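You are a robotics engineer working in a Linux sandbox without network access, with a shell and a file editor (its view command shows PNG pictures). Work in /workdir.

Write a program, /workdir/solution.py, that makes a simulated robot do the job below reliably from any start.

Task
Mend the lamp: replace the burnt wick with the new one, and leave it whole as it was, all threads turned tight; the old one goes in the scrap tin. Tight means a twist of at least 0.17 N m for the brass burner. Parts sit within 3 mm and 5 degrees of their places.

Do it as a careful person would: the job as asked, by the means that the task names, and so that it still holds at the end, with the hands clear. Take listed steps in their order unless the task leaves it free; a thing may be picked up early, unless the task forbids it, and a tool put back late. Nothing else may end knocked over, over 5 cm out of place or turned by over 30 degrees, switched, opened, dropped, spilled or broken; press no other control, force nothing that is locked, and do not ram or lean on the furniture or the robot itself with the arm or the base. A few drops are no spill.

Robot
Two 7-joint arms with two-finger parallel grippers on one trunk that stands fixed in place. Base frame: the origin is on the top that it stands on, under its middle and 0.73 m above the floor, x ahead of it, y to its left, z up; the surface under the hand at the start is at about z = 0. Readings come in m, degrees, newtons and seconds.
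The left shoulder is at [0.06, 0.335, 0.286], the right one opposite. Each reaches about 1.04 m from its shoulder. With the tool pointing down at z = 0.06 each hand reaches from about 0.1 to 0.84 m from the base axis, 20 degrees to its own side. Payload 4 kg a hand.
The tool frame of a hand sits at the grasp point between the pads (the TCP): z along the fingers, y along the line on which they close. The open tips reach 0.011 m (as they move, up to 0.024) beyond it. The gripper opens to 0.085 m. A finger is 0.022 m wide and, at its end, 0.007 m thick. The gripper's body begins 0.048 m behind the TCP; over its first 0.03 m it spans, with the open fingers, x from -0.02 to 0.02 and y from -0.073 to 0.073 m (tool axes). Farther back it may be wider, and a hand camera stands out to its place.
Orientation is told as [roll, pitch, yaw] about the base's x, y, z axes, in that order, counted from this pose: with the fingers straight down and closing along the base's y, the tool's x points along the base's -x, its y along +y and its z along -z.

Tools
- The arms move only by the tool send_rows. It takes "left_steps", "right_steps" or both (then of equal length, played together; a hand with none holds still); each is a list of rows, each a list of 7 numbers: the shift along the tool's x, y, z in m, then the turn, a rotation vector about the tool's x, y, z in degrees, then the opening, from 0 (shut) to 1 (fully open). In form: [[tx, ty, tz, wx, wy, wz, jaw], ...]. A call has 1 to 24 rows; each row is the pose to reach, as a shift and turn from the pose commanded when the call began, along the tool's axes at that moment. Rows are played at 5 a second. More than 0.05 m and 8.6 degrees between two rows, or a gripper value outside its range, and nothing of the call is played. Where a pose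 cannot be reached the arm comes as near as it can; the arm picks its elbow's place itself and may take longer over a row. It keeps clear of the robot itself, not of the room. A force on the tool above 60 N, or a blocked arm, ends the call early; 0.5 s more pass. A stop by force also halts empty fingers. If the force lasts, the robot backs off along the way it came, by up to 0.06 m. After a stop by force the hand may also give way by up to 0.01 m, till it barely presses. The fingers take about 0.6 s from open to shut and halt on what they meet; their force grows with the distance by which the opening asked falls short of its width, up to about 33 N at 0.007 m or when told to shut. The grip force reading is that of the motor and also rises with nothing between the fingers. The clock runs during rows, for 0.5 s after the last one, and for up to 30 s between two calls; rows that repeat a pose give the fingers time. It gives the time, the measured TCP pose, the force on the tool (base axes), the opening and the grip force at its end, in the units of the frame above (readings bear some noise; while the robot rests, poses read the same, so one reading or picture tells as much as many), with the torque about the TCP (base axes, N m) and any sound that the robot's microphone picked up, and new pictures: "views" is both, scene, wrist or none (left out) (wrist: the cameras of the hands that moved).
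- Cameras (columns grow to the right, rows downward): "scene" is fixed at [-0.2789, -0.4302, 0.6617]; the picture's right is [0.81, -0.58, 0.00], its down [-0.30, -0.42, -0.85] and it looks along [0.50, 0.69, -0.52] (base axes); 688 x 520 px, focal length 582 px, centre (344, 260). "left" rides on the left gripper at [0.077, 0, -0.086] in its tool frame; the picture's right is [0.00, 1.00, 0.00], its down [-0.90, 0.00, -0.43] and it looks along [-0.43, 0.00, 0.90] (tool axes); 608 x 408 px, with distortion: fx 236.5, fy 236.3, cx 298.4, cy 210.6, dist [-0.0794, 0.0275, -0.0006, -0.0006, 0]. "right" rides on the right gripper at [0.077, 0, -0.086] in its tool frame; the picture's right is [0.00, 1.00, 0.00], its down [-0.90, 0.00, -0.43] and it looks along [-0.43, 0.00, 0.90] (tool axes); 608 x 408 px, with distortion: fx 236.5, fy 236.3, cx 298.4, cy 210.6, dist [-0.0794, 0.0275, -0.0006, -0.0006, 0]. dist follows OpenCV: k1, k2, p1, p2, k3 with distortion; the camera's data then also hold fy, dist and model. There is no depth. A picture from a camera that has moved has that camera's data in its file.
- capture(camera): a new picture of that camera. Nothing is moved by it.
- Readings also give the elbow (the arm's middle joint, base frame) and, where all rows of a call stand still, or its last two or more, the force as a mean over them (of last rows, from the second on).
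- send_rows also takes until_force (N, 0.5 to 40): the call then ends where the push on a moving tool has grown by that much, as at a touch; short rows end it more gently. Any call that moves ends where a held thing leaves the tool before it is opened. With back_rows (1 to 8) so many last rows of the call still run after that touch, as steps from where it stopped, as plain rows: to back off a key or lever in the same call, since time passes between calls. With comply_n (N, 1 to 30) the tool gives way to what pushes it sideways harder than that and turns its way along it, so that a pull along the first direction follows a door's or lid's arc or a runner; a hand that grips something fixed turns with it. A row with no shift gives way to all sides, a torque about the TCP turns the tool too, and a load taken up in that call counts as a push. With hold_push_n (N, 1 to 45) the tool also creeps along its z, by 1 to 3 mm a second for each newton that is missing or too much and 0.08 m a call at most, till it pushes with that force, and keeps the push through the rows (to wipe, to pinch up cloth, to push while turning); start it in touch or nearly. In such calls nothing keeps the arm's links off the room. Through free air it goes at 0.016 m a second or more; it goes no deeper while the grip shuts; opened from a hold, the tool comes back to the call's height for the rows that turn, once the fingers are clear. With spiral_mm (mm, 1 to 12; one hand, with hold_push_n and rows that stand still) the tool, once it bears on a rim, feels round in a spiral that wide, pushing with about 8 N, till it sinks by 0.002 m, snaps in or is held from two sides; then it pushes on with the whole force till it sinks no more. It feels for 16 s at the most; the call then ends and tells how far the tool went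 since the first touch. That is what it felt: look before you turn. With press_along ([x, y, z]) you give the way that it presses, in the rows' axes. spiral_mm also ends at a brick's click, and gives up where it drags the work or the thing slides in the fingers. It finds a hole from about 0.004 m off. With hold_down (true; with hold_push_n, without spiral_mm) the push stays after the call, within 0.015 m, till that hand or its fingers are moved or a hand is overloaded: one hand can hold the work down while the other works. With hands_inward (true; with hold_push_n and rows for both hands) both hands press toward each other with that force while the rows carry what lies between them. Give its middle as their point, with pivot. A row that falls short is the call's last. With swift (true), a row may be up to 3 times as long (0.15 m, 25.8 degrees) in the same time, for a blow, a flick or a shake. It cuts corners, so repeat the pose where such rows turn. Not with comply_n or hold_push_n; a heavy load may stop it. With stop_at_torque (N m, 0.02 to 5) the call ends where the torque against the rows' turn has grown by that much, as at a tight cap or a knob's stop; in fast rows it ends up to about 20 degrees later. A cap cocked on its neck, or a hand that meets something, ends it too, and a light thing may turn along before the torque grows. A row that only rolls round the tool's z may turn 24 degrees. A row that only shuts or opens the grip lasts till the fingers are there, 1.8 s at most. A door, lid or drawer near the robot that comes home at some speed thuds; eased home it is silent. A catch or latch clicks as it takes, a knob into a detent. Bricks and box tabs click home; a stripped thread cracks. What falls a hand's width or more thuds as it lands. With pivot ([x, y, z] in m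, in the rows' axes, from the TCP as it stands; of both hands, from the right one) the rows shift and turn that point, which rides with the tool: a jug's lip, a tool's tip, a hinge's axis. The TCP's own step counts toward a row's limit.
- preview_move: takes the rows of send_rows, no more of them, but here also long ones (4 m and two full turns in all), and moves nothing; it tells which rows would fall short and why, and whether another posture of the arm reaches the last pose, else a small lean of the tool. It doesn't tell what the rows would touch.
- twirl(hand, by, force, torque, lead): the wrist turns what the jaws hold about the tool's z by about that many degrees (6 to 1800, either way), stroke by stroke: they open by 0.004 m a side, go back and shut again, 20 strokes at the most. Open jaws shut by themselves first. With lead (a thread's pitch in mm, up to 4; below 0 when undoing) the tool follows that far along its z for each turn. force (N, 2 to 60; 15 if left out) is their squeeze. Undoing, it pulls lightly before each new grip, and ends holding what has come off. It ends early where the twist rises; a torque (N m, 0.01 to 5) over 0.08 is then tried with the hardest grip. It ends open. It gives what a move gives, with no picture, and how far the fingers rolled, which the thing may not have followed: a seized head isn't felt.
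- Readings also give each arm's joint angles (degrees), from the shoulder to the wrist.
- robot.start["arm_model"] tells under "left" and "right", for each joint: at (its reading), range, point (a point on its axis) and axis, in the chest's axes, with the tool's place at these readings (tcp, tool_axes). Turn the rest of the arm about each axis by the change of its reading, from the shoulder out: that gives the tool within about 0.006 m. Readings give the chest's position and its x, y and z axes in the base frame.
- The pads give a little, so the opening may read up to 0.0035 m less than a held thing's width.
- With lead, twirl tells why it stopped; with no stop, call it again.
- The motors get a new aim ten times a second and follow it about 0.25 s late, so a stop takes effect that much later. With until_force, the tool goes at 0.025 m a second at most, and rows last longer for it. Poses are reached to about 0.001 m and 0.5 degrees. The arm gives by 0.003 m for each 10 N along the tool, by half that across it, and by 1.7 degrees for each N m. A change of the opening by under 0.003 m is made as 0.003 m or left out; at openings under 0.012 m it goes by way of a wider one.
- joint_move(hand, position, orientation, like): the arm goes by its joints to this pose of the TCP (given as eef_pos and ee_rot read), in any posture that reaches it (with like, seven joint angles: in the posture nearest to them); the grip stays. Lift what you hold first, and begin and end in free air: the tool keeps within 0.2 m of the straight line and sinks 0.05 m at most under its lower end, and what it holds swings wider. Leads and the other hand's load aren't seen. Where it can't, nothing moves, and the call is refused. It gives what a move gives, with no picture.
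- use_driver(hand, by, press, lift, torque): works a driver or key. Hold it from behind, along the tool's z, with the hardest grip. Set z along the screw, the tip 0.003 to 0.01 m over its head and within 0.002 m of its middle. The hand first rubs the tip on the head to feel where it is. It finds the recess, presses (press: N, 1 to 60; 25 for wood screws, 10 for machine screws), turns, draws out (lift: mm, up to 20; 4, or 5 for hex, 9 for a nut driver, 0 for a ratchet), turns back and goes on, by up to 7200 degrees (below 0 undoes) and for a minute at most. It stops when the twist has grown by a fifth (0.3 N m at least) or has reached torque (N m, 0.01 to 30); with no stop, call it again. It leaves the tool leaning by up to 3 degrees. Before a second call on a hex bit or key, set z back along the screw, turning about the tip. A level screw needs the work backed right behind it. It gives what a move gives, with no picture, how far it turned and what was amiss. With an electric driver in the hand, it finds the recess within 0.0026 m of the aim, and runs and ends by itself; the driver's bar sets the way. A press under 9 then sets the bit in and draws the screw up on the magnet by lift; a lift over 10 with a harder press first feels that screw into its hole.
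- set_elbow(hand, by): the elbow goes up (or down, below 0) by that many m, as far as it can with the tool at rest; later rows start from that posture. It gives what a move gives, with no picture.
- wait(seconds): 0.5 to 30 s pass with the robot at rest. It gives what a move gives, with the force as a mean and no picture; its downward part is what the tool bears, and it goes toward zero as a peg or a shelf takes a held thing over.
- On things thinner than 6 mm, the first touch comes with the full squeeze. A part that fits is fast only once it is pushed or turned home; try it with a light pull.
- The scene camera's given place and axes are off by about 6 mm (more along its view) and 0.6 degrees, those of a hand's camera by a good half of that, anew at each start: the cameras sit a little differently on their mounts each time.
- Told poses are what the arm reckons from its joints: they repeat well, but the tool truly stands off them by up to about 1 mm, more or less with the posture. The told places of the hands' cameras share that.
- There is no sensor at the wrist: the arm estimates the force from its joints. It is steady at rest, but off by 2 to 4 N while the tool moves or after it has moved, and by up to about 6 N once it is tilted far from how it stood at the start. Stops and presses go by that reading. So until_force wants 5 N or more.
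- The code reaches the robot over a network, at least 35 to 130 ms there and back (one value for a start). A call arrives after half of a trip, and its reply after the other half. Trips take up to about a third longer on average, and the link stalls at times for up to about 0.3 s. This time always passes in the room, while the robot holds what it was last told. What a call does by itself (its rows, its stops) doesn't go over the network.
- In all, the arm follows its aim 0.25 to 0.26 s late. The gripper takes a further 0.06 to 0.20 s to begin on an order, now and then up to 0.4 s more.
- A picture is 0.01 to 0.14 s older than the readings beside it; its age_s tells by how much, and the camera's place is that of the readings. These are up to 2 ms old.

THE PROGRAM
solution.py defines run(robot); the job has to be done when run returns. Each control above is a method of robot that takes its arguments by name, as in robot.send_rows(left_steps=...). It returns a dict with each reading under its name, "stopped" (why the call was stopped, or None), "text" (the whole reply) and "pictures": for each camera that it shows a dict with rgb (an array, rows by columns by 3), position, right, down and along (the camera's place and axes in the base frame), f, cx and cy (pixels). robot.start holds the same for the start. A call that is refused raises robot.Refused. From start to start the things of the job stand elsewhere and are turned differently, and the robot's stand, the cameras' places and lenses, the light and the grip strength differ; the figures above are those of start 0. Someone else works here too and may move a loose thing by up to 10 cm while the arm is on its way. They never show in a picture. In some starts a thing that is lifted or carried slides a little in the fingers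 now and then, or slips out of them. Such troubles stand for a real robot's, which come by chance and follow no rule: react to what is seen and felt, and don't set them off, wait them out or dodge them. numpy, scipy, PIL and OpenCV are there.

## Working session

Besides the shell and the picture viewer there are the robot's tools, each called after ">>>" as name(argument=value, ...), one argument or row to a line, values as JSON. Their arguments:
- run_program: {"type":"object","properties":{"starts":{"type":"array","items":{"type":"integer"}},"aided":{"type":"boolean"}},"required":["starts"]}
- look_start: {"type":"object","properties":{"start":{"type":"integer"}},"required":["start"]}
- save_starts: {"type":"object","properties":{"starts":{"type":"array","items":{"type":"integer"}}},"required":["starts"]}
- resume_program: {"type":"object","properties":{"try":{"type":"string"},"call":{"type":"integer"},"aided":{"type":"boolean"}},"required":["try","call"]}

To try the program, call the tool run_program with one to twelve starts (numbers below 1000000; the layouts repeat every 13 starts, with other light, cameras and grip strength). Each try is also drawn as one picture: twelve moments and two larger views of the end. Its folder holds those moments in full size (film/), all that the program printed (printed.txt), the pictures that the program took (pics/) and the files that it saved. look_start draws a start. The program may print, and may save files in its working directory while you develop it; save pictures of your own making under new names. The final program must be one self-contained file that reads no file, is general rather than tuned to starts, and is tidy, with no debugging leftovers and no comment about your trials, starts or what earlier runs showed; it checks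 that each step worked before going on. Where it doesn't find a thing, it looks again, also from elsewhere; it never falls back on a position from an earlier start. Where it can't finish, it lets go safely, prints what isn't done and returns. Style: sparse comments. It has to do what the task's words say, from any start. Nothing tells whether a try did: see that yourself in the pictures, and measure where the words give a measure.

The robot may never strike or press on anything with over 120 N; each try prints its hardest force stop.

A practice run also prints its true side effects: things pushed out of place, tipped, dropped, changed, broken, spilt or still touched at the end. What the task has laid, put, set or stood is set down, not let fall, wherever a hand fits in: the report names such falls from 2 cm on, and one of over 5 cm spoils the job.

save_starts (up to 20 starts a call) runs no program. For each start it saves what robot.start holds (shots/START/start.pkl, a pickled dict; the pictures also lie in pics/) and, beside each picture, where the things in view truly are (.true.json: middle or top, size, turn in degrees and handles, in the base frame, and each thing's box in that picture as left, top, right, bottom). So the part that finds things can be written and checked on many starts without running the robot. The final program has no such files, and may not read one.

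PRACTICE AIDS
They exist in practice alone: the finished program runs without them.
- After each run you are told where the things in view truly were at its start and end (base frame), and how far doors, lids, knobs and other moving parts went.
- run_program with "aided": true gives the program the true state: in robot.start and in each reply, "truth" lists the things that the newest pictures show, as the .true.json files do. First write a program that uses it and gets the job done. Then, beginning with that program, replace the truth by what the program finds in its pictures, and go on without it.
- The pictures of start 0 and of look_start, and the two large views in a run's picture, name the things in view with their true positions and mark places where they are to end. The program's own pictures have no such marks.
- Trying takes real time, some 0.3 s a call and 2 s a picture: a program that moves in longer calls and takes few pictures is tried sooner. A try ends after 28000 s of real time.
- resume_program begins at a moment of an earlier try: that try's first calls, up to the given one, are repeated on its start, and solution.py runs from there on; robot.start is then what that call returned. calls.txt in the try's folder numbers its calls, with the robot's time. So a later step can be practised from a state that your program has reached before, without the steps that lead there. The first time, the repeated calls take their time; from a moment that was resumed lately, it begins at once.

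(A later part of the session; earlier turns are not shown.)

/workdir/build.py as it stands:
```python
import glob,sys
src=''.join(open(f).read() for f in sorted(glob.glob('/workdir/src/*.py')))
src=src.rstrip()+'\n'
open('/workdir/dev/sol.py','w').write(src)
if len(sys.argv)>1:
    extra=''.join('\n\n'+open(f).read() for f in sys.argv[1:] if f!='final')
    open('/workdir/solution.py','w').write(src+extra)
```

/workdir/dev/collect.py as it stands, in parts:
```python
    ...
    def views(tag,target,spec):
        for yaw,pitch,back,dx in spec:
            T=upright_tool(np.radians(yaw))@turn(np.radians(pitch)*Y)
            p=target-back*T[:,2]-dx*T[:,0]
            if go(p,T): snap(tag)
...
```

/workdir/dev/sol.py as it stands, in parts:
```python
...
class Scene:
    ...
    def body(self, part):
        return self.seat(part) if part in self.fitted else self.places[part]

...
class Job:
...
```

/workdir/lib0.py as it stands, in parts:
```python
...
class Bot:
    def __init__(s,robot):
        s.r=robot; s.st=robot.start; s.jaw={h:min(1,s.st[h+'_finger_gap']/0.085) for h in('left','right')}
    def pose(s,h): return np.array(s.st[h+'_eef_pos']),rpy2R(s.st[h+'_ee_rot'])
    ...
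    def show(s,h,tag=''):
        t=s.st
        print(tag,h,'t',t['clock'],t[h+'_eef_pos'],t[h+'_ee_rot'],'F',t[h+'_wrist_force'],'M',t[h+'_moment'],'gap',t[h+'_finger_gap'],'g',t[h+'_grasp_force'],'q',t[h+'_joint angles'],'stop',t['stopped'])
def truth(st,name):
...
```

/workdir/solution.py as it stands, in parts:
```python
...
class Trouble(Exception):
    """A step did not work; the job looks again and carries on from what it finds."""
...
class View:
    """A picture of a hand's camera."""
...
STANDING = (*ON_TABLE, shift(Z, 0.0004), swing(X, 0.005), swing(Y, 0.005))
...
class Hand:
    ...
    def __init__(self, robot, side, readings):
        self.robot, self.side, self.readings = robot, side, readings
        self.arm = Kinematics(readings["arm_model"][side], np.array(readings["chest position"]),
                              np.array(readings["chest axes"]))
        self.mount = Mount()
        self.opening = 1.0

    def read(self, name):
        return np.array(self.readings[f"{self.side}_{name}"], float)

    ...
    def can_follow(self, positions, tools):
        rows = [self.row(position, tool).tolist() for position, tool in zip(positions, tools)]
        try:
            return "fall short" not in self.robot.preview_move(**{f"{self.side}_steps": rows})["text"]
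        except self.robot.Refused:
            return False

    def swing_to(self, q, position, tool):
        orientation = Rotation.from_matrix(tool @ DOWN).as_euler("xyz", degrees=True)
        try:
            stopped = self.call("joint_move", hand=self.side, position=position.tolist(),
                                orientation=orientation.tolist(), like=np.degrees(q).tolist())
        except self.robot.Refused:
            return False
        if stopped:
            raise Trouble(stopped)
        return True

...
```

```bash
cd /workdir && cat src/g_scene.py
```

```text
# ---------------------------------------------------------------- what is where

FOUND = {LAMP: 0.5, TIN: 0.8, NEW_WICK: 0.38, OLD_WICK: 0.38, BURNER: 0.45, CHIMNEY: 0.4}


class Scene:
    """places: the things on the table. fitted: the parts on the lamp, from the bottom up."""

    def __init__(self):
        self.ground = Ground()
        self.places = {}
        self.missing = [LAMP, TIN, NEW_WICK]
        self.fitted = [OLD_WICK, BURNER, CHIMNEY]
        self.tight, self.scrapped = True, False

    def seat(self, part):
        rise = THREAD_RISE if part is BURNER and not self.tight else 0.0
        return Body(part, self.places[LAMP].point(part.seat + rise), self.places[LAMP].axis)

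    def body(self, part):
        return self.seat(part) if part in self.fitted else self.places[part]

    def lose(self, thing):
        if thing not in self.missing:
            self.missing.append(thing)

    def posts(self, without=None):
        posts = []
        for thing, body in self.places.items():
            if thing is LAMP:
                on = [part for part in self.fitted if part is not without]
                radius, top = max([0.008] + [p.radius for p in on]), max([LAMP.height] + [p.seat + p.height for p in on])
                posts += [(*body.foot[:2], *size) for size in ((0.064, 0.015), (0.056, 0.09), (0.045, 0.112), (radius, top))]
            elif thing is not without and body.stands:
                posts.append((*body.foot[:2], thing.radius, body.top[2]))
            elif thing is not without:
                posts += [(*body.point(h)[:2], thing.radius, 2 * thing.radius) for h in np.linspace(0, thing.height, 5)]
        return posts

    def take_in(self, views):
        for view in views:
            self.ground.add(view)
        self.identify(views)
        self.ground.settle(self.posts())

    def identify(self, views, near=False):
        """Looks for the missing things in these pictures."""
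        for thing in list(self.missing):
            old = self.places.get(thing)
            avoid = [(body.middle, 0.045 if other is TIN else other.radius + 0.008)
                     for other, body in self.places.items() if other not in self.missing]
            postures = (False,) if thing in (LAMP, TIN) or near else (False, True)
            score, body = max((find(views, self.ground, thing, avoid, old.foot if near else None, lying) for lying in postures),
                              key=lambda found: found[0])
            if score > FOUND[thing]:
                self.places[thing] = body
                self.missing.remove(thing)

    def notice(self, view):
        """Follows up things whose places show bare table."""
        for thing, body in self.places.items():
            if likeness(view, round_spots(thing, body.axis), body.middle[None])[1][0] > 0.6:
                self.lose(thing)
        if self.missing:
            names = ", ".join(thing.name for thing in self.missing)
            self.identify([view], near=True)
            raise Trouble(f"not where it was: {names}")

    def measure(self, views, thing, others=(), calibrate=False):
        """Measures a thing on the table afresh, where it was or nearby."""
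        old = self.places[thing]
        for again in (False, True):
            body = self.places[thing]
            if thing is not TIN:
                shape = stacked(self.fitted) if thing is LAMP else thing
                freedoms = STANDING if body.stands else LYING
                start = replace(body, shape=shape, axis=Z, foot=at_height(body.top, 0)) if body.stands else body
                body, support = fit(views, start, freedoms, others, calibrate=calibrate)
                if support > SUPPORT:
                    self.places[thing] = replace(body, shape=thing)
                    break
            if not again:
                self.lose(thing)
                self.identify(views[-1:], near=True)
            if thing in self.missing or again and thing is not TIN:
                self.lose(thing)
                raise Trouble(f"the {thing.name} is not to be seen")
        if apart(self.places[thing].middle, old.middle) > 0.015:
            raise Trouble(f"the {thing.name} has moved")

    def shows_on_lamp(self, view, part):
        others = [self.seat(other) for other in self.fitted if other is not part]
        freedoms = (shift(X, 0.001), shift(Y, 0.001), shift(Z, 0.001), swing(X, 0.02), swing(Y, 0.02))
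        body, support = fit([view], self.seat(part), freedoms, others, reaches=(4, 3, 2, 2))
        return support > SUPPORT and np.linalg.norm(body.foot - self.seat(part).foot) < 0.003 and body.axis[2] > np.cos(0.07)

    def shows_in_tin(self, view):
        """Whether the old wick's black end is seen against the tin's floor."""
        floor = self.places[TIN].foot + grid((-0.03, -0.03, 0.01), (0.03, 0.03, 0.045), 0.005)
        uv = view.project(floor)
        return np.mean(view.shows(uv) * sample(view.colours["dark"], uv)) > 0.02

    def free_spots(self, part, source):
        """Some places on the table to set the part, each with what speaks against it."""
        points = grid((0.0, -0.42, 0.0), (0.4, 0.42, 0.0), 0.015).reshape(-1, 3)
        free = np.minimum(self.ground.free_radius(points), self.ground.distance(points + 0.12 * Z))
        for x, y, radius, _ in self.posts(without=part):
            free = np.minimum(free, apart(points, np.array([x, y, 0])) - radius)
        against = 15 * np.maximum(0.11 - free, 0) + 0.5 * apart(points, source)
        against[free < part.radius + 0.025] = np.inf
        spots = []
        while len(spots) < 6 and np.isfinite(against.min()):
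            best = np.argmin(against)
            spots.append((Body(part, points[best], Z), against[best]))
            against[apart(points, points[best]) < 0.06] = np.inf
        return spots
```

```bash
cd /workdir && cat src/h_job.py
```

```text
# ---------------------------------------------------------------- the job

LOOKOUTS = ((((0.22, 0.16, 0.42), 0), ((0.19, 0.14, 0.42), 90), ((0.28, 0.10, 0.42), 150)),
            (((0.33, 0.03, 0.37), 40), ((0.17, -0.08, 0.37), -120), ((0.30, 0.28, 0.37), 110)))
PECKS = [radius * np.array([np.cos(angle), np.sin(angle), 0]) for radius, count in ((0, 1), (0.0007, 6), (0.0014, 10))
         for angle in np.arange(count) * 2 * np.pi / count]
COST_LIMIT, TIGHT = 0.9, 0.25


class Job:
    def __init__(self, robot):
        readings = dict(robot.start)
        self.hands = [Hand(robot, side, readings) for side in SIDES]
        self.first_views = [hand.view(readings["pictures"][hand.side]) for hand in self.hands
                            if hand.side in readings["pictures"]]
        self.scene = Scene()
        self.hand = None
        self.held = None
        self.regrip = False

    # ---- the course of the job

    def left_to_do(self):
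        scene, tasks = self.scene, []
        if not scene.scrapped:
            tasks.append("old wick into the tin")
        tasks += [f"{part.name} onto the lamp" for part in MENDED if part not in scene.fitted or OLD_WICK in scene.fitted]
        return tasks if scene.tight and BURNER in scene.fitted else [*tasks, "burner tight"]

    def next_carry(self):
        fitted = self.scene.fitted
        if OLD_WICK in fitted:
            part = self.held.shape if self.held else fitted[-1]
            return part, TIN if part is OLD_WICK else None
        if self.held:
            part = self.held.shape
        else:
            part = OLD_WICK if not self.scene.scrapped else MENDED[len(fitted)]
        if part is OLD_WICK:
            return part, TIN
        return part, LAMP if self.scene.scrapped and part is MENDED[len(fitted)] else None

    def step(self):
        scene = self.scene
        if scene.missing and not self.held:
            self.survey()
        elif scene.fitted == [NEW_WICK, BURNER] and not scene.tight:
            self.tighten()
        else:
            part, goal = self.next_carry()
            if not self.held:
                if goal is LAMP and not scene.body(part).stands:
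                    self.regrip = True
                self.pick(part, None if self.regrip else goal)
            self.place(None if self.regrip or scene.missing else goal)

    def work(self):
        self.draw_in()
        for _ in range(40):
            if not self.left_to_do():
                return
            try:
                self.step()
            except Trouble as trouble:
                print(f"Trying again: {trouble}")
                self.recover()
        raise GiveUp("too many attempts")

    def recover(self):
        hand = self.hand
        if self.held:
            hand.grip(0)
            if abs(hand.gap - self.held.shape.width) < 0.006:
                return
            self.scene.lose(self.held.shape)
            self.held, self.regrip = None, False
        if hand:
            hand.grip(max(hand.gap + 0.015, 0.04))
            self.rise()

    def finish(self):
        """Sets down what is still held and takes the hands away."""
        if self.held:
            try:
                self.place(None)
            except (Trouble, GiveUp):
                while self.hand.position[2] > 0.02 and not self.hand.press(-0.05 * Z):
                    pass
                self.held = None
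                self.recover()
        self.take_turn(None)

    # ---- getting about

    def room(self, hand, without=None):
        other, = (other for other in self.hands if other is not hand)
        rods = [PEDESTALS[hand.side], PEDESTALS[other.side], *MAST, *other.parked_rods]
        return Room(self.scene.posts(without), rods, self.scene.ground)

    def draw_in(self):
        for hand in self.hands:
            shoulder = hand.arm.points[1]
            out = at_height(hand.position - shoulder, 0)
            hand.glide(at_height(shoulder + 0.3 * unit(out), max(hand.position[2], 0.42)))
        for hand in self.hands:
            hand.swing_to(PARKED, *hand.parking)

    def rise(self):
        hand = self.hand
        if hand.position[2] < TRAVEL - 0.01:
            hand.glide(at_height(hand.position, TRAVEL))

    def take_turn(self, hand):
        """One hand works at a time; the other is parked."""
        if self.hand and self.hand is not hand:
            self.rise()
            if not self.swing(PARKED[None], *self.hand.parking):
                raise GiveUp(f"the {self.hand.side} arm cannot get out of the way")
        self.hand = hand

    def swing(self, postures, position, tool):
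        """Goes by the joints to the pose, directly or by way of one in front of the robot."""
        hand, room = self.hand, self.room(self.hand)
        for direct in (True, False):
            if not direct:
                front = np.array([0.3, hand.arm.points[1][1] / 3, 0.42]), upright_tool(np.pi)
                between, _ = hand.arm.postures(front[0][None], front[1][None])
                hand.swing_to(between[np.argmin(np.abs(between[:, 2]))], *front)
            cost = swing_cost(hand.arm, room, hand.joints, postures)
            best = np.argmin(cost + 0.05 * np.abs(postures - hand.joints).max(1))
            if cost[best] < (0.6 if direct else COST_LIMIT) and hand.swing_to(postures[best], position, tool):
                return True
        return False

    def travel(self, hand, position, tool, postures=None):
        self.take_turn(hand)
        self.rise()
        if postures is None:
            postures, _ = hand.arm.postures(position[None], tool[None])
        return len(postures) > 0 and self.swing(postures, position, tool)

    def survey(self):
        scene = self.scene
        views, self.first_views = self.first_views, []
        if LAMP not in scene.missing:
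            self.look_on_lamp()
        for lookouts in LOOKOUTS:
            if not scene.missing:
                return
            for hand in sorted(self.hands, key=lambda hand: hand is not self.hand):
                side = np.sign(hand.arm.points[1][1])
                for position, yaw in lookouts:
                    if self.travel(hand, np.array(position) * (1, side, 1), upright_tool(np.radians(side * yaw))):
                        hand.grip(FULL_GAP)
                        views.append(hand.look())
            scene.take_in(views)
        if scene.missing:
            raise GiveUp("cannot find the " + " or the ".join(thing.name for thing in scene.missing))

    def look_on_lamp(self):
        """A part that has slipped may have dropped onto its seat."""
        scene = self.scene
        worn = [OLD_WICK, BURNER, CHIMNEY] if OLD_WICK in scene.fitted or OLD_WICK in scene.missing else MENDED
        for part in worn[len(scene.fitted):][:1]:
            if part in scene.missing:
                self.hover_over(part, scene.seat(part), None, look_only=True)
                view = self.hand.look()
                scene.measure([view], LAMP)
                if scene.shows_on_lamp(view, part):
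                    scene.missing.remove(part)
                    scene.places.pop(part, None)
                    scene.fitted.append(part)

    # ---- planning

    def ends(self, body, goal):
        """Where the part may go, each with what speaks against it."""
        part = body.shape
        if goal is LAMP:
            return [(self.scene.seat(part), 0.0)]
        if goal is TIN:
            middle = at_height(self.scene.places[TIN].foot, TIN_FLOOR + (part.height / 2 if body.stands else part.radius))
            axis = Z if body.stands else body.axis
            return [(Body(part, middle - part.height / 2 * axis, axis), 0.0)]
        return self.scene.free_spots(part, body.middle)

    def routes(self, hand, body, q, tcps, tools, goal):
        """Carries from these grips: the grip's index, stops, tool axes and cost of each (inf where it cannot be done)."""
        ends = self.ends(body, goal)
        if not ends:
            raise GiveUp("no free place on the table")
        from_lamp = apart(body.foot, self.scene.places[LAMP].foot) < 0.09 and body.foot[2] > 0.1
        grip, end, stops, axes, against = carries(body, tcps, tools, [e for e, _ in ends], from_lamp, goal is LAMP)
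        against += np.array([cost for _, cost in ends])[end]
        room, part = self.room(hand, without=body.shape), body.shape
        foot = ((body.foot - tcps)[:, None] @ tools)[grip, 0]
        lift, q = route_cost(hand.arm, room, q[grip], stops[:, :2], axes[:, :2], part.width)
        cost, q = route_cost(hand.arm, room, q, stops[:, 1:7], axes[:, 1:7], part.width, (foot, part.radius))
        put, _ = route_cost(hand.arm, room, q, stops[:, 6:], axes[:, 6:], part.width + 0.02)
        worst = np.max([lift, cost, put], 0)
        return grip, stops, axes, np.where(worst < COST_LIMIT, lift / 2 + cost + put + against, np.inf)

    def ways_to_hold(self, part, body, goal, pitches, carry):
        """(cost, hand, joints high above, stops, tool) of the best ways to take the part, the best first."""
        ways = []
        tools, tcps, against = grips(part, body, pitches)
        stops = approach(body, tcps, tools)
        for hand in self.hands:
            high, index = hand.arm.postures(stops[:, 0], tools)
            if not len(high):
                continue
            axes = np.repeat(tools[index][:, None], 3, 1)
            worst, low = route_cost(hand.arm, self.room(hand, without=part), high, stops[index], axes, part.width + 0.03)
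            cost = worst + against[index] + 0.1 * np.abs(high[:, 2]) + 0.05 * np.abs(high[:, 6]) + 0.2 * (hand is not self.hand)
            order = [k for k in np.argsort(cost) if worst[k] < COST_LIMIT]
            _, firsts = np.unique(index[order], return_index=True)
            keep = np.array(order, int)[np.sort(firsts)][:40 if goal else 8]
            if carry and len(keep):
                grip, _, _, costs = self.routes(hand, body, low[keep], tcps[index[keep]], tools[index[keep]], goal)
                cost[keep] += [costs[grip == k].min() for k in range(len(keep))]
            ways += [(cost[k], hand, high[k], stops[index[k]], tools[index[k]]) for k in keep if np.isfinite(cost[k])]
        return sorted(ways, key=lambda way: way[0])

    # ---- taking hold

    def hover_over(self, part, body, goal, look_only=False):
        """Brings a hand just above the part, looking on the way. Gives the tool's axes for the grip."""
        scene = self.scene
        screwing = part is BURNER and part in scene.fitted
        carry = not (look_only or screwing)
        for pitches in ((0,), (0, 15, -15, 28, -28))[:1 if screwing else 2]:
            ways = self.ways_to_hold(part, body, goal, pitches, carry)
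            if ways and ways[0][0] < 1.0:
                break
        if not ways and goal and carry:
            self.regrip = True
            ways = self.ways_to_hold(part, body, None, pitches, carry)
        for _, hand, q, stops, tool in ways[:6]:
            if self.travel(hand, stops[0], tool, q[None]) and hand.can_follow(stops[1:], [tool, tool]):
                break
        else:
            raise GiveUp(f"no hand reaches the {part.name}")
        hand.grip(part.width + 0.03)
        view = hand.look()
        if not look_only:
            scene.notice(view)
            scene.take_in([view])
        hand.move(stops[1], tool)
        return tool

    def calibrate(self, thing):
        """Turns the hand about its axis to learn where its camera sits."""
        hand = self.hand
        position, tool, views = hand.position, hand.tool, [hand.look()]
        turned = tool @ turn(np.outer(np.radians([65, -65, 100, -100, 35, -35]), Z))
        cost, _ = route_cost(hand.arm, self.room(hand, without=thing), np.tile(hand.joints, (6, 1)),
                             np.tile(position, (6, 2, 1)), np.stack([tool + 0 * turned, turned], 1), hand.gap)
        self.scene.measure(views, thing)
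        for axes in turned[cost < 0.6][:2]:
            if hand.can_follow([position], [axes]):
                hand.move(position, axes)
                views.append(hand.look())
                hand.move(position, tool)
        if len(views) > 1:
            self.scene.measure(views, thing, calibrate=True)

    def grasp(self, part, goal):
        scene = self.scene
        thing = LAMP if part in scene.fitted else part
        tool = self.hover_over(part, scene.body(part), goal)
        hand = self.hand
        if hand.mount.checks < 2 and scene.body(part).stands:
            self.calibrate(thing)
        for _ in range(3):
            scene.measure([hand.look()], thing)
            body = scene.body(part)
            tools, tcps, _ = grips(part, body, (0,))
            if body.stands:
                tcp = tcps[0]
            else:
                best = np.argmin(np.linalg.norm(rotation_between(tool, tools), axis=1))
                tool, tcp = tools[best], tcps[best]
            hover = approach(body, tcp[None], tool[None])[0, 1]
            far = np.linalg.norm(hover - hand.position) > 0.005
            hand.move(hover, tool)
            if not far:
                break
        if not hand.ease(tcp, tool, force=7):
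            raise Trouble(f"the fingers did not get round the {part.name}")
        scene.measure([hand.look()], thing)
        if np.linalg.norm(scene.body(part).middle - body.middle) > 0.003:
            raise Trouble(f"the {part.name} is not between the fingers")
        before = hand.position
        hand.grip(0)
        if abs(hand.gap - part.width) > 0.002:
            raise Trouble(f"a bad grip on the {part.name}")
        return Body(part, (body.foot - before) @ tool, (Z if body.stands else body.axis) @ tool)

    def pick(self, part, goal):
        scene = self.scene
        held = self.grasp(part, goal)
        hand = self.hand
        if part in scene.fitted:
            if part is BURNER:
                held = self.unscrew()
            self.held = held
            scene.fitted.remove(part)
            start = hand.position
            if hand.press(0.02 * Z):
                hand.press(at_height(np.zeros(3), start[2] - hand.position[2]))
                scene.fitted.append(part)
                self.held = None
                raise Trouble(f"the {part.name} does not come off")
        else:
            self.held = held
            del scene.places[part]

    def unscrew(self):
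        hand, self.scene.tight = self.hand, False
        for _ in range(3):
            stopped = hand.call("twirl", hand=hand.side, by=-1800, force=20, lead=-THREAD_LEAD)
            if "come off" in stopped:
                hand.grip(0)
                return Body(BURNER, BURNER.hold * Z, -Z)
        raise Trouble(f"the burner does not unscrew: {stopped}")

    def tighten(self):
        self.grasp(BURNER, None)
        hand = self.hand
        print(hand.call("twirl", hand=hand.side, by=1440, force=20, torque=TIGHT, lead=THREAD_LEAD))
        print(hand.readings["text"])
        self.scene.tight = True
        hand.grip(FULL_GAP)
        self.rise()

    # ---- carrying and letting go

    def held_body(self, view=None):
        """Where the held part is; with a picture, after measuring how it sits in the fingers."""
        hand, held = self.hand, self.held
        position, tool = hand.position, hand.tool
        body = Body(held.shape, position + tool @ held.foot, tool @ held.axis)
        if view is None:
            return body
        across, closing = np.cross(tool[:, 1], body.axis), tool[:, 1]
        (body, support), (slid, slid_support) = (
            fit([view], body, (shift(across, 0.001 * k), shift(body.axis, 0.0003 * k), swing(closing, 0.004 * k),
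                               shift(closing, 0.0003), swing(across, 0.003)), reaches=reaches)
            for k, reaches in ((1, (4, 3, 2, 2)), (20, (16, 12, 8, 6, 4, 3, 2, 2))))
        if slid_support > max(support + 0.12, SUPPORT):
            body = slid
            self.held = Body(held.shape, (body.foot - position) @ tool, body.axis @ tool)
        return body

    def place(self, goal):
        hand, scene = self.hand, self.scene
        body = self.held_body()
        part = body.shape
        _, stops, axes, cost = self.routes(hand, body, hand.joints[None], hand.position[None], hand.tool[None], goal)
        for best in np.argsort(cost)[:8]:
            if np.isfinite(cost[best]) and hand.can_follow(stops[best, 1:], axes[best, 1:]):
                break
        else:
            if goal is None:
                raise GiveUp(f"nowhere to take the {part.name}")
            self.regrip = True
            raise Trouble(f"no way to the {goal.name}")
        stops, axes = stops[best], axes[best]
        hand.move(stops[1], axes[1], 0.02)
        view = hand.look()
        sunk = max(self.held_body().foot[2] - self.held_body(view).foot[2], 0) * Z
        if goal:
            scene.notice(view)
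        for position, tool in zip(stops[2:6], axes[2:6]):
            hand.move(position + sunk, tool, 0.02)
        if goal is LAMP:
            self.fit_on(part)
        else:
            self.set_down(part, goal)
        self.regrip = False

    def right_held(self):
        """Measures the held part and turns it upright. Gives the picture and the part."""
        hand = self.hand
        for _ in range(3):
            view = hand.look()
            body = self.held_body(view)
            if not body.stands or body.axis[2] > np.cos(0.012):
                break
            hand.move(hand.position, righting(body.axis) @ hand.tool)
        return view, body

    def set_down(self, part, goal):
        hand, scene = self.hand, self.scene
        view, body = self.right_held()
        target = at_height(body.middle, 0)
        if goal is TIN:
            scene.measure([view], TIN)
            target = at_height(scene.places[TIN].foot, TIN_FLOOR)
        elif not scene.missing:
            scene.notice(view)
        target = target + (part.height / 2 if body.stands else part.radius) * Z
        tcp = hand.position + target - body.middle
        hand.move(at_height(tcp, hand.position[2]), step=0.02)
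        hand.ease(tcp + 0.006 * Z, hand.tool, force=6)
        if not hand.press(-0.02 * Z) or hand.position[2] > tcp[2] + 0.008:
            hand.move(hand.position + OVER_TABLE * Z, step=0.02)
            raise Trouble(f"the {part.name} did not come to rest")
        body = self.release(0.012)
        view = hand.look()
        if goal is TIN and scene.shows_in_tin(view):
            scene.scrapped = True
        else:
            scene.places[part] = replace(body, foot=at_height(body.foot, 0), axis=Z)
            scene.measure([view], part)

    def release(self, play):
        hand, body = self.hand, self.held_body()
        self.held = None
        hand.grip(body.shape.width + play)
        hand.move(approach(body, hand.position[None], hand.tool[None])[0, 1], step=0.02)
        return body

    def fit_on(self, part):
        """Lowers the held part onto the lamp; where it meets a rim, it lifts and tries beside."""
        hand, scene = self.hand, self.scene
        view, body = self.right_held()
        scene.measure([view], LAMP, others=[body])
        lamp, tool, start = scene.places[LAMP], hand.tool, hand.position
        lead = body.point(BURNER.seat + 0.054 - part.meets) if part is BURNER else body.foot
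        aim = at_height(lamp.point(part.meets + lead[2] - body.foot[2]) + start - lead, part.meets + start[2] - body.foot[2])
        seated = aim[2] - part.meets + scene.seat(part).foot[2]
        clear = at_height(aim, start[2])
        hand.move(clear, tool, 0.02)
        if hand.ease(aim + 0.002 * Z, tool, force=6):
            for peck in PECKS:
                hand.ease(aim + peck + 0.002 * Z, tool)
                hand.press(at_height(np.zeros(3), seated - 0.008 - hand.position[2]))
                if hand.position[2] < seated + 0.002:
                    break
                hand.press(at_height(np.zeros(3), aim[2] + 0.005 - hand.position[2]), force=12)
        if hand.position[2] > seated + 0.002:
            hand.move(at_height(hand.position, clear[2]), step=0.01)
            self.regrip = True
            raise Trouble(f"the {part.name} does not go on")
        self.release(0.02)
        scene.fitted.append(part)
        view = hand.look()
        scene.measure([view], LAMP)
        if not scene.shows_on_lamp(view, part):
            raise Trouble(f"the {part.name} is not seen on its seat")


def run(robot):
    job = Job(robot)
    try:
        job.work()
    except (GiveUp, Trouble, robot.Refused) as reason:
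        print(f"Stopping: {reason}")
    try:
        job.finish()
    except (GiveUp, Trouble, robot.Refused) as reason:
        print(f"The hands could not be put away: {reason}")
    left = job.left_to_do()
    print("Not done: " + ", ".join(left) if left else "The lamp is mended.")
```

```bash
cd /workdir && df -h . | tail -1 && du -sh runs && ls runs && ls runs/013_start2 runs/013_start2/pics && cat dev/vis.py && cat dev/survey.py && head -20 runs/013_start2/calls.txt
```

```text
/dev/vda        252G  1.8G   80G   3% /
266M	runs
002_start1
003_start0
004_start0
005_start0
006_start0
007_start0
008_start0
009_start0
011_start0
012_start10
013_start0
013_start1
013_start11
013_start12
013_start2
013_start3
013_start4
013_start5
013_start6
013_start7
013_start8
013_start9
014_start0
015_start0
015_start1
runs/013_start2:
calls.txt
film
film.png
log.pkl
pics
printed.txt
solution.py

runs/013_start2/pics:
000_left.json
000_left.png
000_right.json
000_right.png
000_scene.json
000_scene.png
003_left.json
003_left.png
006_right.json
006_right.png
009_left.json
009_left.png
011_left.json
011_left.png
014_left.json
014_left.png
018_right.json
018_right.png
020_right.json
020_right.png
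023_right.json
023_right.png
import numpy as np, cv2, json, glob
from PIL import Image
from scipy.spatial.transform import Rotation as Rot
def load(f):
    d=json.load(open(f[:-3]+'json')); d['rgb']=np.array(Image.open(f).convert('RGB')); return d
def proj(d,P,off=np.zeros(6)):
    Rc=np.array([d['right'],d['down'],d['along']]); X=(np.asarray(P)-np.array(d['position']))@Rc.T
    X=(X-off[:3])@Rot.from_rotvec(off[3:]).as_matrix()
    x,y=X[...,0]/X[...,2],X[...,1]/X[...,2]; k1,k2,p1,p2,_=d.get('dist',[0]*5); r=x*x+y*y; s=1+k1*r+k2*r*r
    return np.stack([d['f']*(x*s+2*p1*x*y+p2*(r+2*x*x))+d['cx'],d.get('fy',d['f'])*(y*s+p1*(r+2*y*y)+2*p2*x*y)+d['cy']],-1)
def circ(c,z,r,n=90):
    a=np.linspace(0,2*np.pi,n,endpoint=False); return np.stack([c[0]+r*np.cos(a),c[1]+r*np.sin(a),0*a+z],-1)
def crop(d,box,k,pts=()):
    x0,y0,x1,y1=box; im=cv2.resize(d['rgb'][y0:y1,x0:x1],None,fx=k,fy=k,interpolation=cv2.INTER_CUBIC)
    for uv,col in pts:
        for u,v in uv:
            if np.isfinite(u) and abs(u)<5000 and abs(v)<5000: cv2.circle(im,(int((u-x0+.5)*k),int((v-y0+.5)*k)),1,col,-1)
    return im
def save(ims,f,cols=None):
    cols=cols or len(ims); h=max(i.shape[0] for i in ims); w=max(i.shape[1] for i in ims)
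    W=np.zeros((h*((len(ims)+cols-1)//cols),w*cols,3),np.uint8)
    for j,i in enumerate(ims): W[(j//cols)*h:(j//cols)*h+i.shape[0],(j%cols)*w:(j%cols)*w+i.shape[1]]=i
    Image.fromarray(W).save(f)
import sol as S
CAMR=np.array([[0,1,0],[-0.9026,0,-0.4305],[-0.4305,0,0.9026]]).T
def mkview(f,gap,mount):
    d=load(f); A=np.array([d['right'],d['down'],d['along']]).T; R=A@CAMR.T
    v=S.View(d,np.array(d['position'])-R@[0.077,0,-0.086],R,gap,M(mount)); v.d=d; v.f=f; return v
def overlay(v,bodies,k=3,pad=25,reach=2,others=(),mask=False):
    pts=[];al=[]
    for b in bodies:
        for e in b.shape.edges:
            P,n,f,s=S.trace(v,b,e,[o for o in list(bodies)+list(others) if o is not b],reach)
            uv=v.project(P); al.append(uv); ok=(s>2.5)&(np.abs(f-np.sum(uv*n,-1))<1)
            pts+= [(uv[ok],(0,255,0)),(uv[~ok],(255,0,255))]
    al=np.concatenate(al)
    if len(al)==0: al=np.array([[0,0],[600,400]])
    lo=np.maximum(al.min(0)-pad,0).astype(int); hi=np.minimum(al.max(0)+pad,[608,408]).astype(int)
    d=v.d
    if mask:
        d=dict(d); im=d['rgb'].copy(); e=cv2.morphologyEx((v.open>.5).astype(np.uint8),cv2.MORPH_GRADIENT,np.ones((2,2),np.uint8))>0; im[e]=(255,255,0); d['rgb']=im
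    return crop(d,(*lo,*hi),k,pts)
def dims(obs,shape,lock=(),reach=2):
    "obs: list of (view, body, others); returns the shape with re-estimated measures"
    out=[]
    for i,e in enumerate(shape.edges):
        kind,m,sh=e; m=np.array(m); J=[];r=[];w=[]
        for v,b,o in obs:
            b=S.replace(b,shape=shape)
            P,n,f,s=S.trace(v,b,e,o,reach)
            if not len(P): continue
            F=S.frame_along(b.axis); loc=(P-b.foot)@F; rad=S.unit(loc*[1,1,0])@F.T
            g=lambda D:np.sum((v.project(P+1e-4*D)-v.project(P))*n,-1)/1e-4
            ax=b.axis+0*rad
            if kind=='rim': j=[g(ax),g(rad)]
            elif kind=='ball': j=[g(ax),g(rad*np.hypot(loc[:,0],loc[:,1])[:,None]/m[1]),g(ax*(loc[:,2:]-m[0])/m[2])]
            else:
                t=((loc[:,2]-m[0])/(m[1]-m[0]))[:,None]; j=[0*t[:,0],0*t[:,0],g(rad*(1-t)),g(rad*t)]
            J.append(np.array(j).T); r.append(f-np.sum(v.project(P)*n,-1)); w.append(np.minimum(s/10,1)**2)
        J,r,w=map(np.concatenate,(J,r,w))
        if i in lock: J[:,0]=0
        x=np.zeros(len(m))
        for sc in (1,.5,.5):
            W=w/(1+((r-J@x)/sc)**2)**2; x=np.linalg.solve((J.T*W)@J+np.eye(len(m))*1e5,(J.T*W)@r)
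        res=r-J@x
        out.append(((kind,tuple(float(a) for a in np.round(m+x,5)),sh),len(r),float(np.mean((np.abs(res)<.7)&(w>.06)).round(2)),float(np.median(np.abs(res[w>.06])).round(2))))
    return S.replace(shape,edges=tuple(o[0] for o in out)),out
def M(m):
    if isinstance(m,S.Mount): return m
    o=S.Mount(); o.offset=m; return o
def logview(e,mount):
    mount=M(mount)
    v=S.View(e[1],e[2],e[3],e[4],mount); v.d=e[1]; return v
def maskim(v):
    im=v.d['rgb'].copy(); e=cv2.morphologyEx((v.open>.5).astype(np.uint8),cv2.MORPH_GRADIENT,np.ones((2,2),np.uint8))>0; im[e]=(255,255,0); return im
import pickle
def startview(i,side):
    st=pickle.load(open(f'/workdir/shots/{i}/start.pkl','rb')); p=st['pictures'][side]
    T=Rot.from_euler('xyz',st[side+'_ee_rot'],degrees=True).as_matrix()@S.DOWN
    v=S.View(p,np.array(st[side+'_eef_pos']),T,.085,S.Mount()); v.d=p; return v
def classim(v):
    c=v.colours; col=dict(table=(0,0,160),glass=(0,255,90),red=(255,0,0),brass=(255,200,0),floor=(110,0,110),pale=(200,200,200),dark=(0,90,90))
    return np.clip(sum(c[k][...,None]*np.array(col[k]) for k in col),0,255).astype(np.uint8)
def run(robot):
    import pickle
    rd=dict(robot.start); H={s:Hand(robot,s,rd) for s in SIDES}; log=[]
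    g=Ground(); g.settle([]); g.room[:]=1
    def snap(h,tag,p=None):
        p=p or robot.capture(camera=h.side)['pictures'][h.side]; log.append((tag,p,h.position,h.tool,h.gap,h.side,h.joints))
    def go(h,p,yaw):
        o=[x for x in H.values() if x is not h][0]
        pts,_,tcp,_=o.arm.chain(o.joints[None]); pts=pts[0]
        room=Room([],[PEDESTALS[h.side],PEDESTALS[o.side],*MAST,(pts[1],pts[3],.06),(pts[3],pts[5],.055),(pts[5],tcp[0],.08)],g)
        p=np.array(p); T=upright_tool(np.radians(yaw)); q,_=h.arm.postures(p[None],T[None])
        if not len(q): print('no ik',p,yaw); return False
        c=swing_cost(h.arm,room,h.joints,q)+0.05*np.abs(q-h.joints).max(1); k=np.argmin(c); t=rd['clock']
        ok=h.swing_to(q[k],p,T); print(h.side,p,yaw,ok,c[k].round(2),'dt',round(rd['clock']-t,1),np.degrees(h.joints).round(0)); return ok
    def park(h):
        _,_,p,T=h.arm.chain(PARKED[None]); t=rd['clock']; print('park',h.swing_to(PARKED,p[0],T[0]),h.position,round(rd['clock']-t,1),np.degrees(h.joints).round(0))
    for h in H.values(): snap(h,'start',rd['pictures'][h.side])
    for h,s in zip(H.values(),(1,-1)):
        park(h); snap(h,'park')
    for h,s in zip(H.values(),(1,-1)):
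        for p,yaw in (((.22,.16*s,.42),0),((.19,.14*s,.42),90*s),((.28,.1*s,.42),150*s)):
            if go(h,p,yaw): snap(h,'survey')
        park(h)
    pickle.dump(log,open('log.pkl','wb'))
1 8.4 s joint_move
2 8.5 s capture
3 15.8 s joint_move
4 15.9 s capture
5 22.4 s joint_move
6 22.5 s capture
7 27.3 s joint_move
8 27.3 s capture
9 30.7 s joint_move
10 30.8 s capture
11 35.0 s joint_move
12 41.5 s joint_move
13 41.6 s capture
14 46.4 s joint_move
15 46.4 s capture
16 49.8 s joint_move
17 49.9 s capture
18 53.9 s joint_move
```

```bash
cd /workdir && cat > dev/trace.py <<'EOF'
# ---- dev logging only
import pickle as _pk, time as _tm, traceback as _tb, functools as _ft
_T = {"n": 0, "pic": {}, "views": [], "fits": [], "truth": [], "out": None, "clock": 0, "job": None, "replies": []}
def _say(*a):
    _T["out"].write(" ".join(str(x) for x in a) + "\n"); _T["out"].flush()
def _r(v, n=4): return np.round(np.array(v, float), n).tolist()
def _b(b): return f"{b.shape.name}@{_r(b.foot)} ax{_r(b.axis,3)}" if isinstance(b, Body) else getattr(b, "name", b)
class _Proxy:
    def __init__(s, robot): s._r = robot; s.start = robot.start; s.Refused = robot.Refused
    def __getattr__(s, name):
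        f = getattr(s._r, name)
        def call(**k):
            _T["n"] += 1
            side = k.get("hand") or k.get("camera") or ("left" if "left_steps" in k else "right")
            try: r = f(**k)
            except s.Refused as e:
                _say(f"  [{_T['n']}] {name} {side} REFUSED {e}"); raise
            for c, p in (r.get("pictures") or {}).items(): _T["pic"][id(p)] = (f"{_T['n']:03d}_{c}", p)
            if "truth" in r and r.get("pictures"): _T["truth"].append((_T["n"], r["truth"]))
            _T["replies"].append((_T["n"], name, k, {a: b for a, b in r.items() if a not in ("pictures", "arm_model")}))
            if name == "capture": _say(f"  [{_T['n']}] capture {side}")
            elif name == "preview_move": _say(f"  [{_T['n']}] preview {side}", r["text"][:300].replace("\n", " | ") if "fall short" in r["text"] else "ok")
            else:
                _T["clock"] = r.get("clock", 0); rows = k.get(side + "_steps")
                o = {a: b for a, b in k.items() if not a.endswith("_steps") and a not in ("hand", "like", "position", "orientation")}
                _say(f"  [{_T['n']}] {_T['clock']:.0f}s {name[:5]} {side[0]}", f"n{len(rows)}" if rows else "", o or "", _r(r[side + "_eef_pos"]), _r(r[side + "_ee_rot"], 1), "F", _r(r[side + "_wrist_force"], 1), "M", _r(r[side + "_moment"], 2), "gap", r[side + "_finger_gap"],
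                     ("STOP " + r["stopped"]) if r["stopped"] else "", " ".join(l for l in r["text"].split("\n") if "sound" in l.lower() or "rolled" in l.lower() or "heard" in l.lower()))
            return r
        return call
_vi = View.__init__
def _vinit(self, picture, p, t, gap, mount):
    _vi(self, picture, p, t, gap, mount)
    self.tag = _T["pic"].pop(id(picture), ("?",))[0]
    _T["views"].append(dict(tag=self.tag, tcp=p, tool=t, gap=gap, offset=mount.offset.copy()))
View.__init__ = _vinit
_fit = fit
def fit(views, body, freedoms=STANDING, others=(), reaches=(8, 8, 6, 4, 3, 2, 2), calibrate=False):
    b, s = _fit(views, body, freedoms, others, reaches, calibrate)
    _say("    fit", [v.tag for v in views], _b(b), "moved", _r((b.middle - body.middle) * 1000, 1), f"sup {s:.2f}", ("mount " + str(_r(views[0].mount.offset * 1000, 1))) if calibrate else "")
    j = _T["job"]
    _T["fits"].append(dict(tags=[v.tag for v in views], name=body.shape.name, fitted=[p.name for p in j.scene.fitted], start=(body.foot, body.axis), end=(b.foot, b.axis), support=s, offset=views[0].mount.offset.copy(),
                           others=[(o.shape.name, o.foot, o.axis) for o in others], held=j.held is not None and j.held.shape is body.shape, freedoms=np.array(freedoms), reaches=reaches))
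    return b, s
_find = find
def find(views, ground, shape, avoid, near=None, lying=False):
    s, b = _find(views, ground, shape, avoid, near, lying)
    _say("    find", len(views), _b(b), f"score {s:.2f}", "near" if near is not None else "", "lying" if lying else "")
    return s, b
def _wrap(cls, name):
    f = getattr(cls, name)
    @_ft.wraps(f)
    def g(self, *a, **k):
        t = _tm.process_time()
        _say(f"> {name}", *[_b(x) for x in a if isinstance(x, (Body, Shape))], f"t={_T['clock']:.0f}")
        r = f(self, *a, **k)
        if name == "ways_to_hold": _say("    ways", [(round(float(w[0]), 2), w[1].side[0]) for w in r[:5]], f"cpu {_tm.process_time()-t:.1f}")
        elif isinstance(r, (bool, np.bool_)): _say("    ->", name, r)
        return r
    setattr(cls, name, g)
for _n in "survey pick place grasp tighten unscrew fit_on set_down recover finish look_on_lamp calibrate ways_to_hold".split():
    if hasattr(Job, _n): _wrap(Job, _n)
for _n in "shows_on_lamp shows_in_tin".split():
    if hasattr(Scene, _n): _wrap(Scene, _n)
_ti = Trouble.__init__
def _tinit(self, *a): _ti(self, *a); _say("!! Trouble", *a)
Trouble.__init__ = _tinit
_ji = Job.__init__
def _jinit(self, *a): _T["job"] = self; _ji(self, *a)
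Job.__init__ = _jinit
_run = run
def run(robot):
    _T["out"] = open("trace.txt", "w")
    for c, p in robot.start.get("pictures", {}).items(): _T["pic"][id(p)] = (f"000_{c}", p)
    if "truth" in robot.start: _T["truth"].append((0, robot.start["truth"]))
    try: globals().get("dev_run", _run)(_Proxy(robot))
    except Exception:
        _say(_tb.format_exc()); print(_tb.format_exc()[-600:])
    finally:
        _pk.dump({k: _T[k] for k in ("views", "fits", "truth", "replies")}, open("log.pkl", "wb"))
        print(f"clock {_T['clock']:.0f} calls {_T['n']} cpu {_tm.process_time():.0f}")
EOF
python3 build.py dev/trace.py && python3 -c "import ast;ast.parse(open('solution.py').read())"
```

```text
(no output)
```

>>> run_program(
  starts=[2,5,9,12],
  aided=true,
)

```text
start 2: the program ran to its end; ended at 439 s after 171 calls; force stops 0; side effects: none; picture: runs/016_start2/film.png
truly, at the start (base frame, m): oil lamp base middle [0.13, 0.139, 0.081], turned -127.0 degrees; new wick middle [0.169, -0.094, 0.023], turned -83.0 degrees; glass chimney middle [0.13, 0.139, 0.203], turned -127.0 degrees; brass burner middle [0.13, 0.139, 0.135], turned -127.0 degrees; burnt wick middle [0.13, 0.139, 0.143], turned -127.0 degrees; paraffin scrap top [0.135, -0.2, 0.004], turned -96.0 degrees; lamp leaflet middle [0.449, 0.289, 0.133], turned -105.0 degrees
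truly, at the end (base frame, m): oil lamp base middle [0.134, 0.137, 0.081], turned 176.0 degrees; new wick middle [0.169, -0.094, 0.023], turned -83.0 degrees; glass chimney middle [0.255, -0.001, 0.075], turned -127.0 degrees; brass burner middle [0.315, -0.119, 0.023], turned 66.0 degrees; burnt wick middle [0.129, -0.205, 0.027], turned -110.0 degrees; paraffin scrap top [0.135, -0.2, 0.004], turned -96.0 degrees
Trying again: the burner does not unscrew: it turns too hard, or the strokes slip, at about 0.42 N m
Trying again: the tin is not to be seen
Stopping: nowhere to take the old wick
Not done: old wick into the tin, new wick onto the lamp, burner onto the lamp, chimney onto the lamp, burner tight
clock 439 calls 171 cpu 24

start 5: the program ran to its end; ended at 1509 s after 906 calls; force stops 0; side effects: none; picture: runs/016_start5/film.png
truly, at the start (base frame, m): oil lamp base middle [0.176, 0.165, 0.081], turned -95.0 degrees; new wick middle [0.161, 0.056, 0.023], turned -25.0 degrees; glass chimney middle [0.176, 0.165, 0.203], turned -95.0 degrees; brass burner middle [0.176, 0.165, 0.135], turned -95.0 degrees; burnt wick middle [0.176, 0.165, 0.143], turned -95.0 degrees; paraffin scrap top [0.135, -0.1, 0.004], turned -96.0 degrees; lamp leaflet middle [0.41, 0.438, 0.133], turned -77.0 degrees
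truly, at the end (base frame, m): oil lamp base middle [0.176, 0.167, 0.081], turned 81.0 degrees; new wick middle [0.161, 0.056, 0.023], turned -25.0 degrees; glass chimney middle [0.285, 0.001, 0.075], turned -94.0 degrees; brass burner middle [0.314, -0.135, 0.023], turned 21.0 degrees; burnt wick middle [0.361, 0.105, 0.023], turned 45.0 degrees; paraffin scrap top [0.135, -0.1, 0.004], turned -96.0 degrees
Trying again: the tin is not to be seen
Trying again: the tin is not to be seen
Trying again: the tin is not to be seen
Trying again: the tin is not to be seen
Trying again: the tin is not to be seen
Trying again: the tin is not to be seen
Trying again: the old wick has moved
Trying again: not where it was: old wick
Trying again: the tin is not to be seen
Trying again: the tin is not to be seen
Trying again: the tin is not to be seen
Trying again: the tin is not to be seen
Trying again: the tin is not to be seen
Trying again: the tin is not to be seen
Stopping: too many attempts
Not done: old wick into the tin, new wick onto the lamp, burner onto the lamp, chimney onto the lamp, burner tight
clock 1509 calls 906 cpu 96

start 9: the program ran to its end; ended at 298 s after 148 calls; force stops 0; side effects: none; picture: runs/016_start9/film.png
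truly, at the start (base frame, m): oil lamp base middle [0.153, 0.079, 0.081], turned -129.0 degrees; new wick middle [0.048, -0.164, 0.023], turned -17.0 degrees; glass chimney middle [0.153, 0.079, 0.203], turned -129.0 degrees; brass burner middle [0.153, 0.079, 0.135], turned -129.0 degrees; burnt wick middle [0.153, 0.079, 0.143], turned -129.0 degrees; paraffin scrap top [0.178, -0.177, 0.004], turned -7.0 degrees; lamp leaflet middle [0.458, 0.258, 0.133], turned -84.0 degrees
truly, at the end (base frame, m): oil lamp base middle [0.153, 0.079, 0.081], turned -129.0 degrees; new wick middle [0.048, -0.164, 0.023], turned -17.0 degrees; glass chimney middle [0.299, -0.029, 0.075], turned -129.0 degrees; brass burner middle [0.36, -0.149, 0.023], turned -172.0 degrees; burnt wick middle [0.18, -0.182, 0.027], turned -127.0 degrees; paraffin scrap top [0.178, -0.177, 0.004], turned -7.0 degrees
Trying again: the tin is not to be seen
Stopping: nowhere to take the old wick
Not done: old wick into the tin, new wick onto the lamp, burner onto the lamp, chimney onto the lamp, burner tight
clock 298 calls 148 cpu 23

start 12: the program ran to its end; ended at 1417 s after 626 calls; force stops 0; side effects: none; picture: runs/016_start12/film.png
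truly, at the start (base frame, m): oil lamp base middle [0.141, 0.033, 0.081], turned -70.0 degrees; new wick middle [0.24, -0.162, 0.023], turned 161.0 degrees; glass chimney middle [0.141, 0.033, 0.203], turned -70.0 degrees; brass burner middle [0.141, 0.033, 0.135], turned -70.0 degrees; burnt wick middle [0.141, 0.033, 0.143], turned -70.0 degrees; paraffin scrap top [0.067, -0.148, 0.004], turned -2.0 degrees; lamp leaflet middle [0.462, 0.258, 0.133], turned -107.0 degrees
truly, at the end (base frame, m): oil lamp base middle [0.147, 0.04, 0.081], turned -103.0 degrees; new wick middle [0.24, -0.162, 0.023], turned 161.0 degrees; glass chimney middle [0.213, 0.194, 0.075], turned -70.0 degrees; brass burner middle [0.299, -0.041, 0.023], turned -10.0 degrees; burnt wick middle [0.147, 0.04, 0.143], turned -106.0 degrees; paraffin scrap top [0.067, -0.148, 0.004], turned -2.0 degrees
Trying again: the lamp is not to be seen
Trying again: the lamp is not to be seen
Trying again: the lamp is not to be seen
Trying again: the lamp is not to be seen
Trying again: the lamp is not to be seen
Trying again: the lamp is not to be seen
Trying again: the lamp is not to be seen
Trying again: the lamp is not to be seen
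Trying again: the lamp is not to be seen
Trying again: the lamp is not to be seen
Trying again: the lamp is not to be seen
Trying again: the lamp is not to be seen
Trying again: the lamp is not to be seen
Trying again: the lamp is not to be seen
Trying again: the lamp is not to be seen
Trying again: the lamp is not to be seen
Trying again: the lamp is not to be seen
Trying again: the lamp is not to be seen
Trying again: the lamp is not to be seen
Stopping: too many attempts
Not done: old wick into the tin, new wick onto the lamp, burner onto the lamp, chimney onto the lamp, burner tight
clock 1417 calls 626 cpu 91
```

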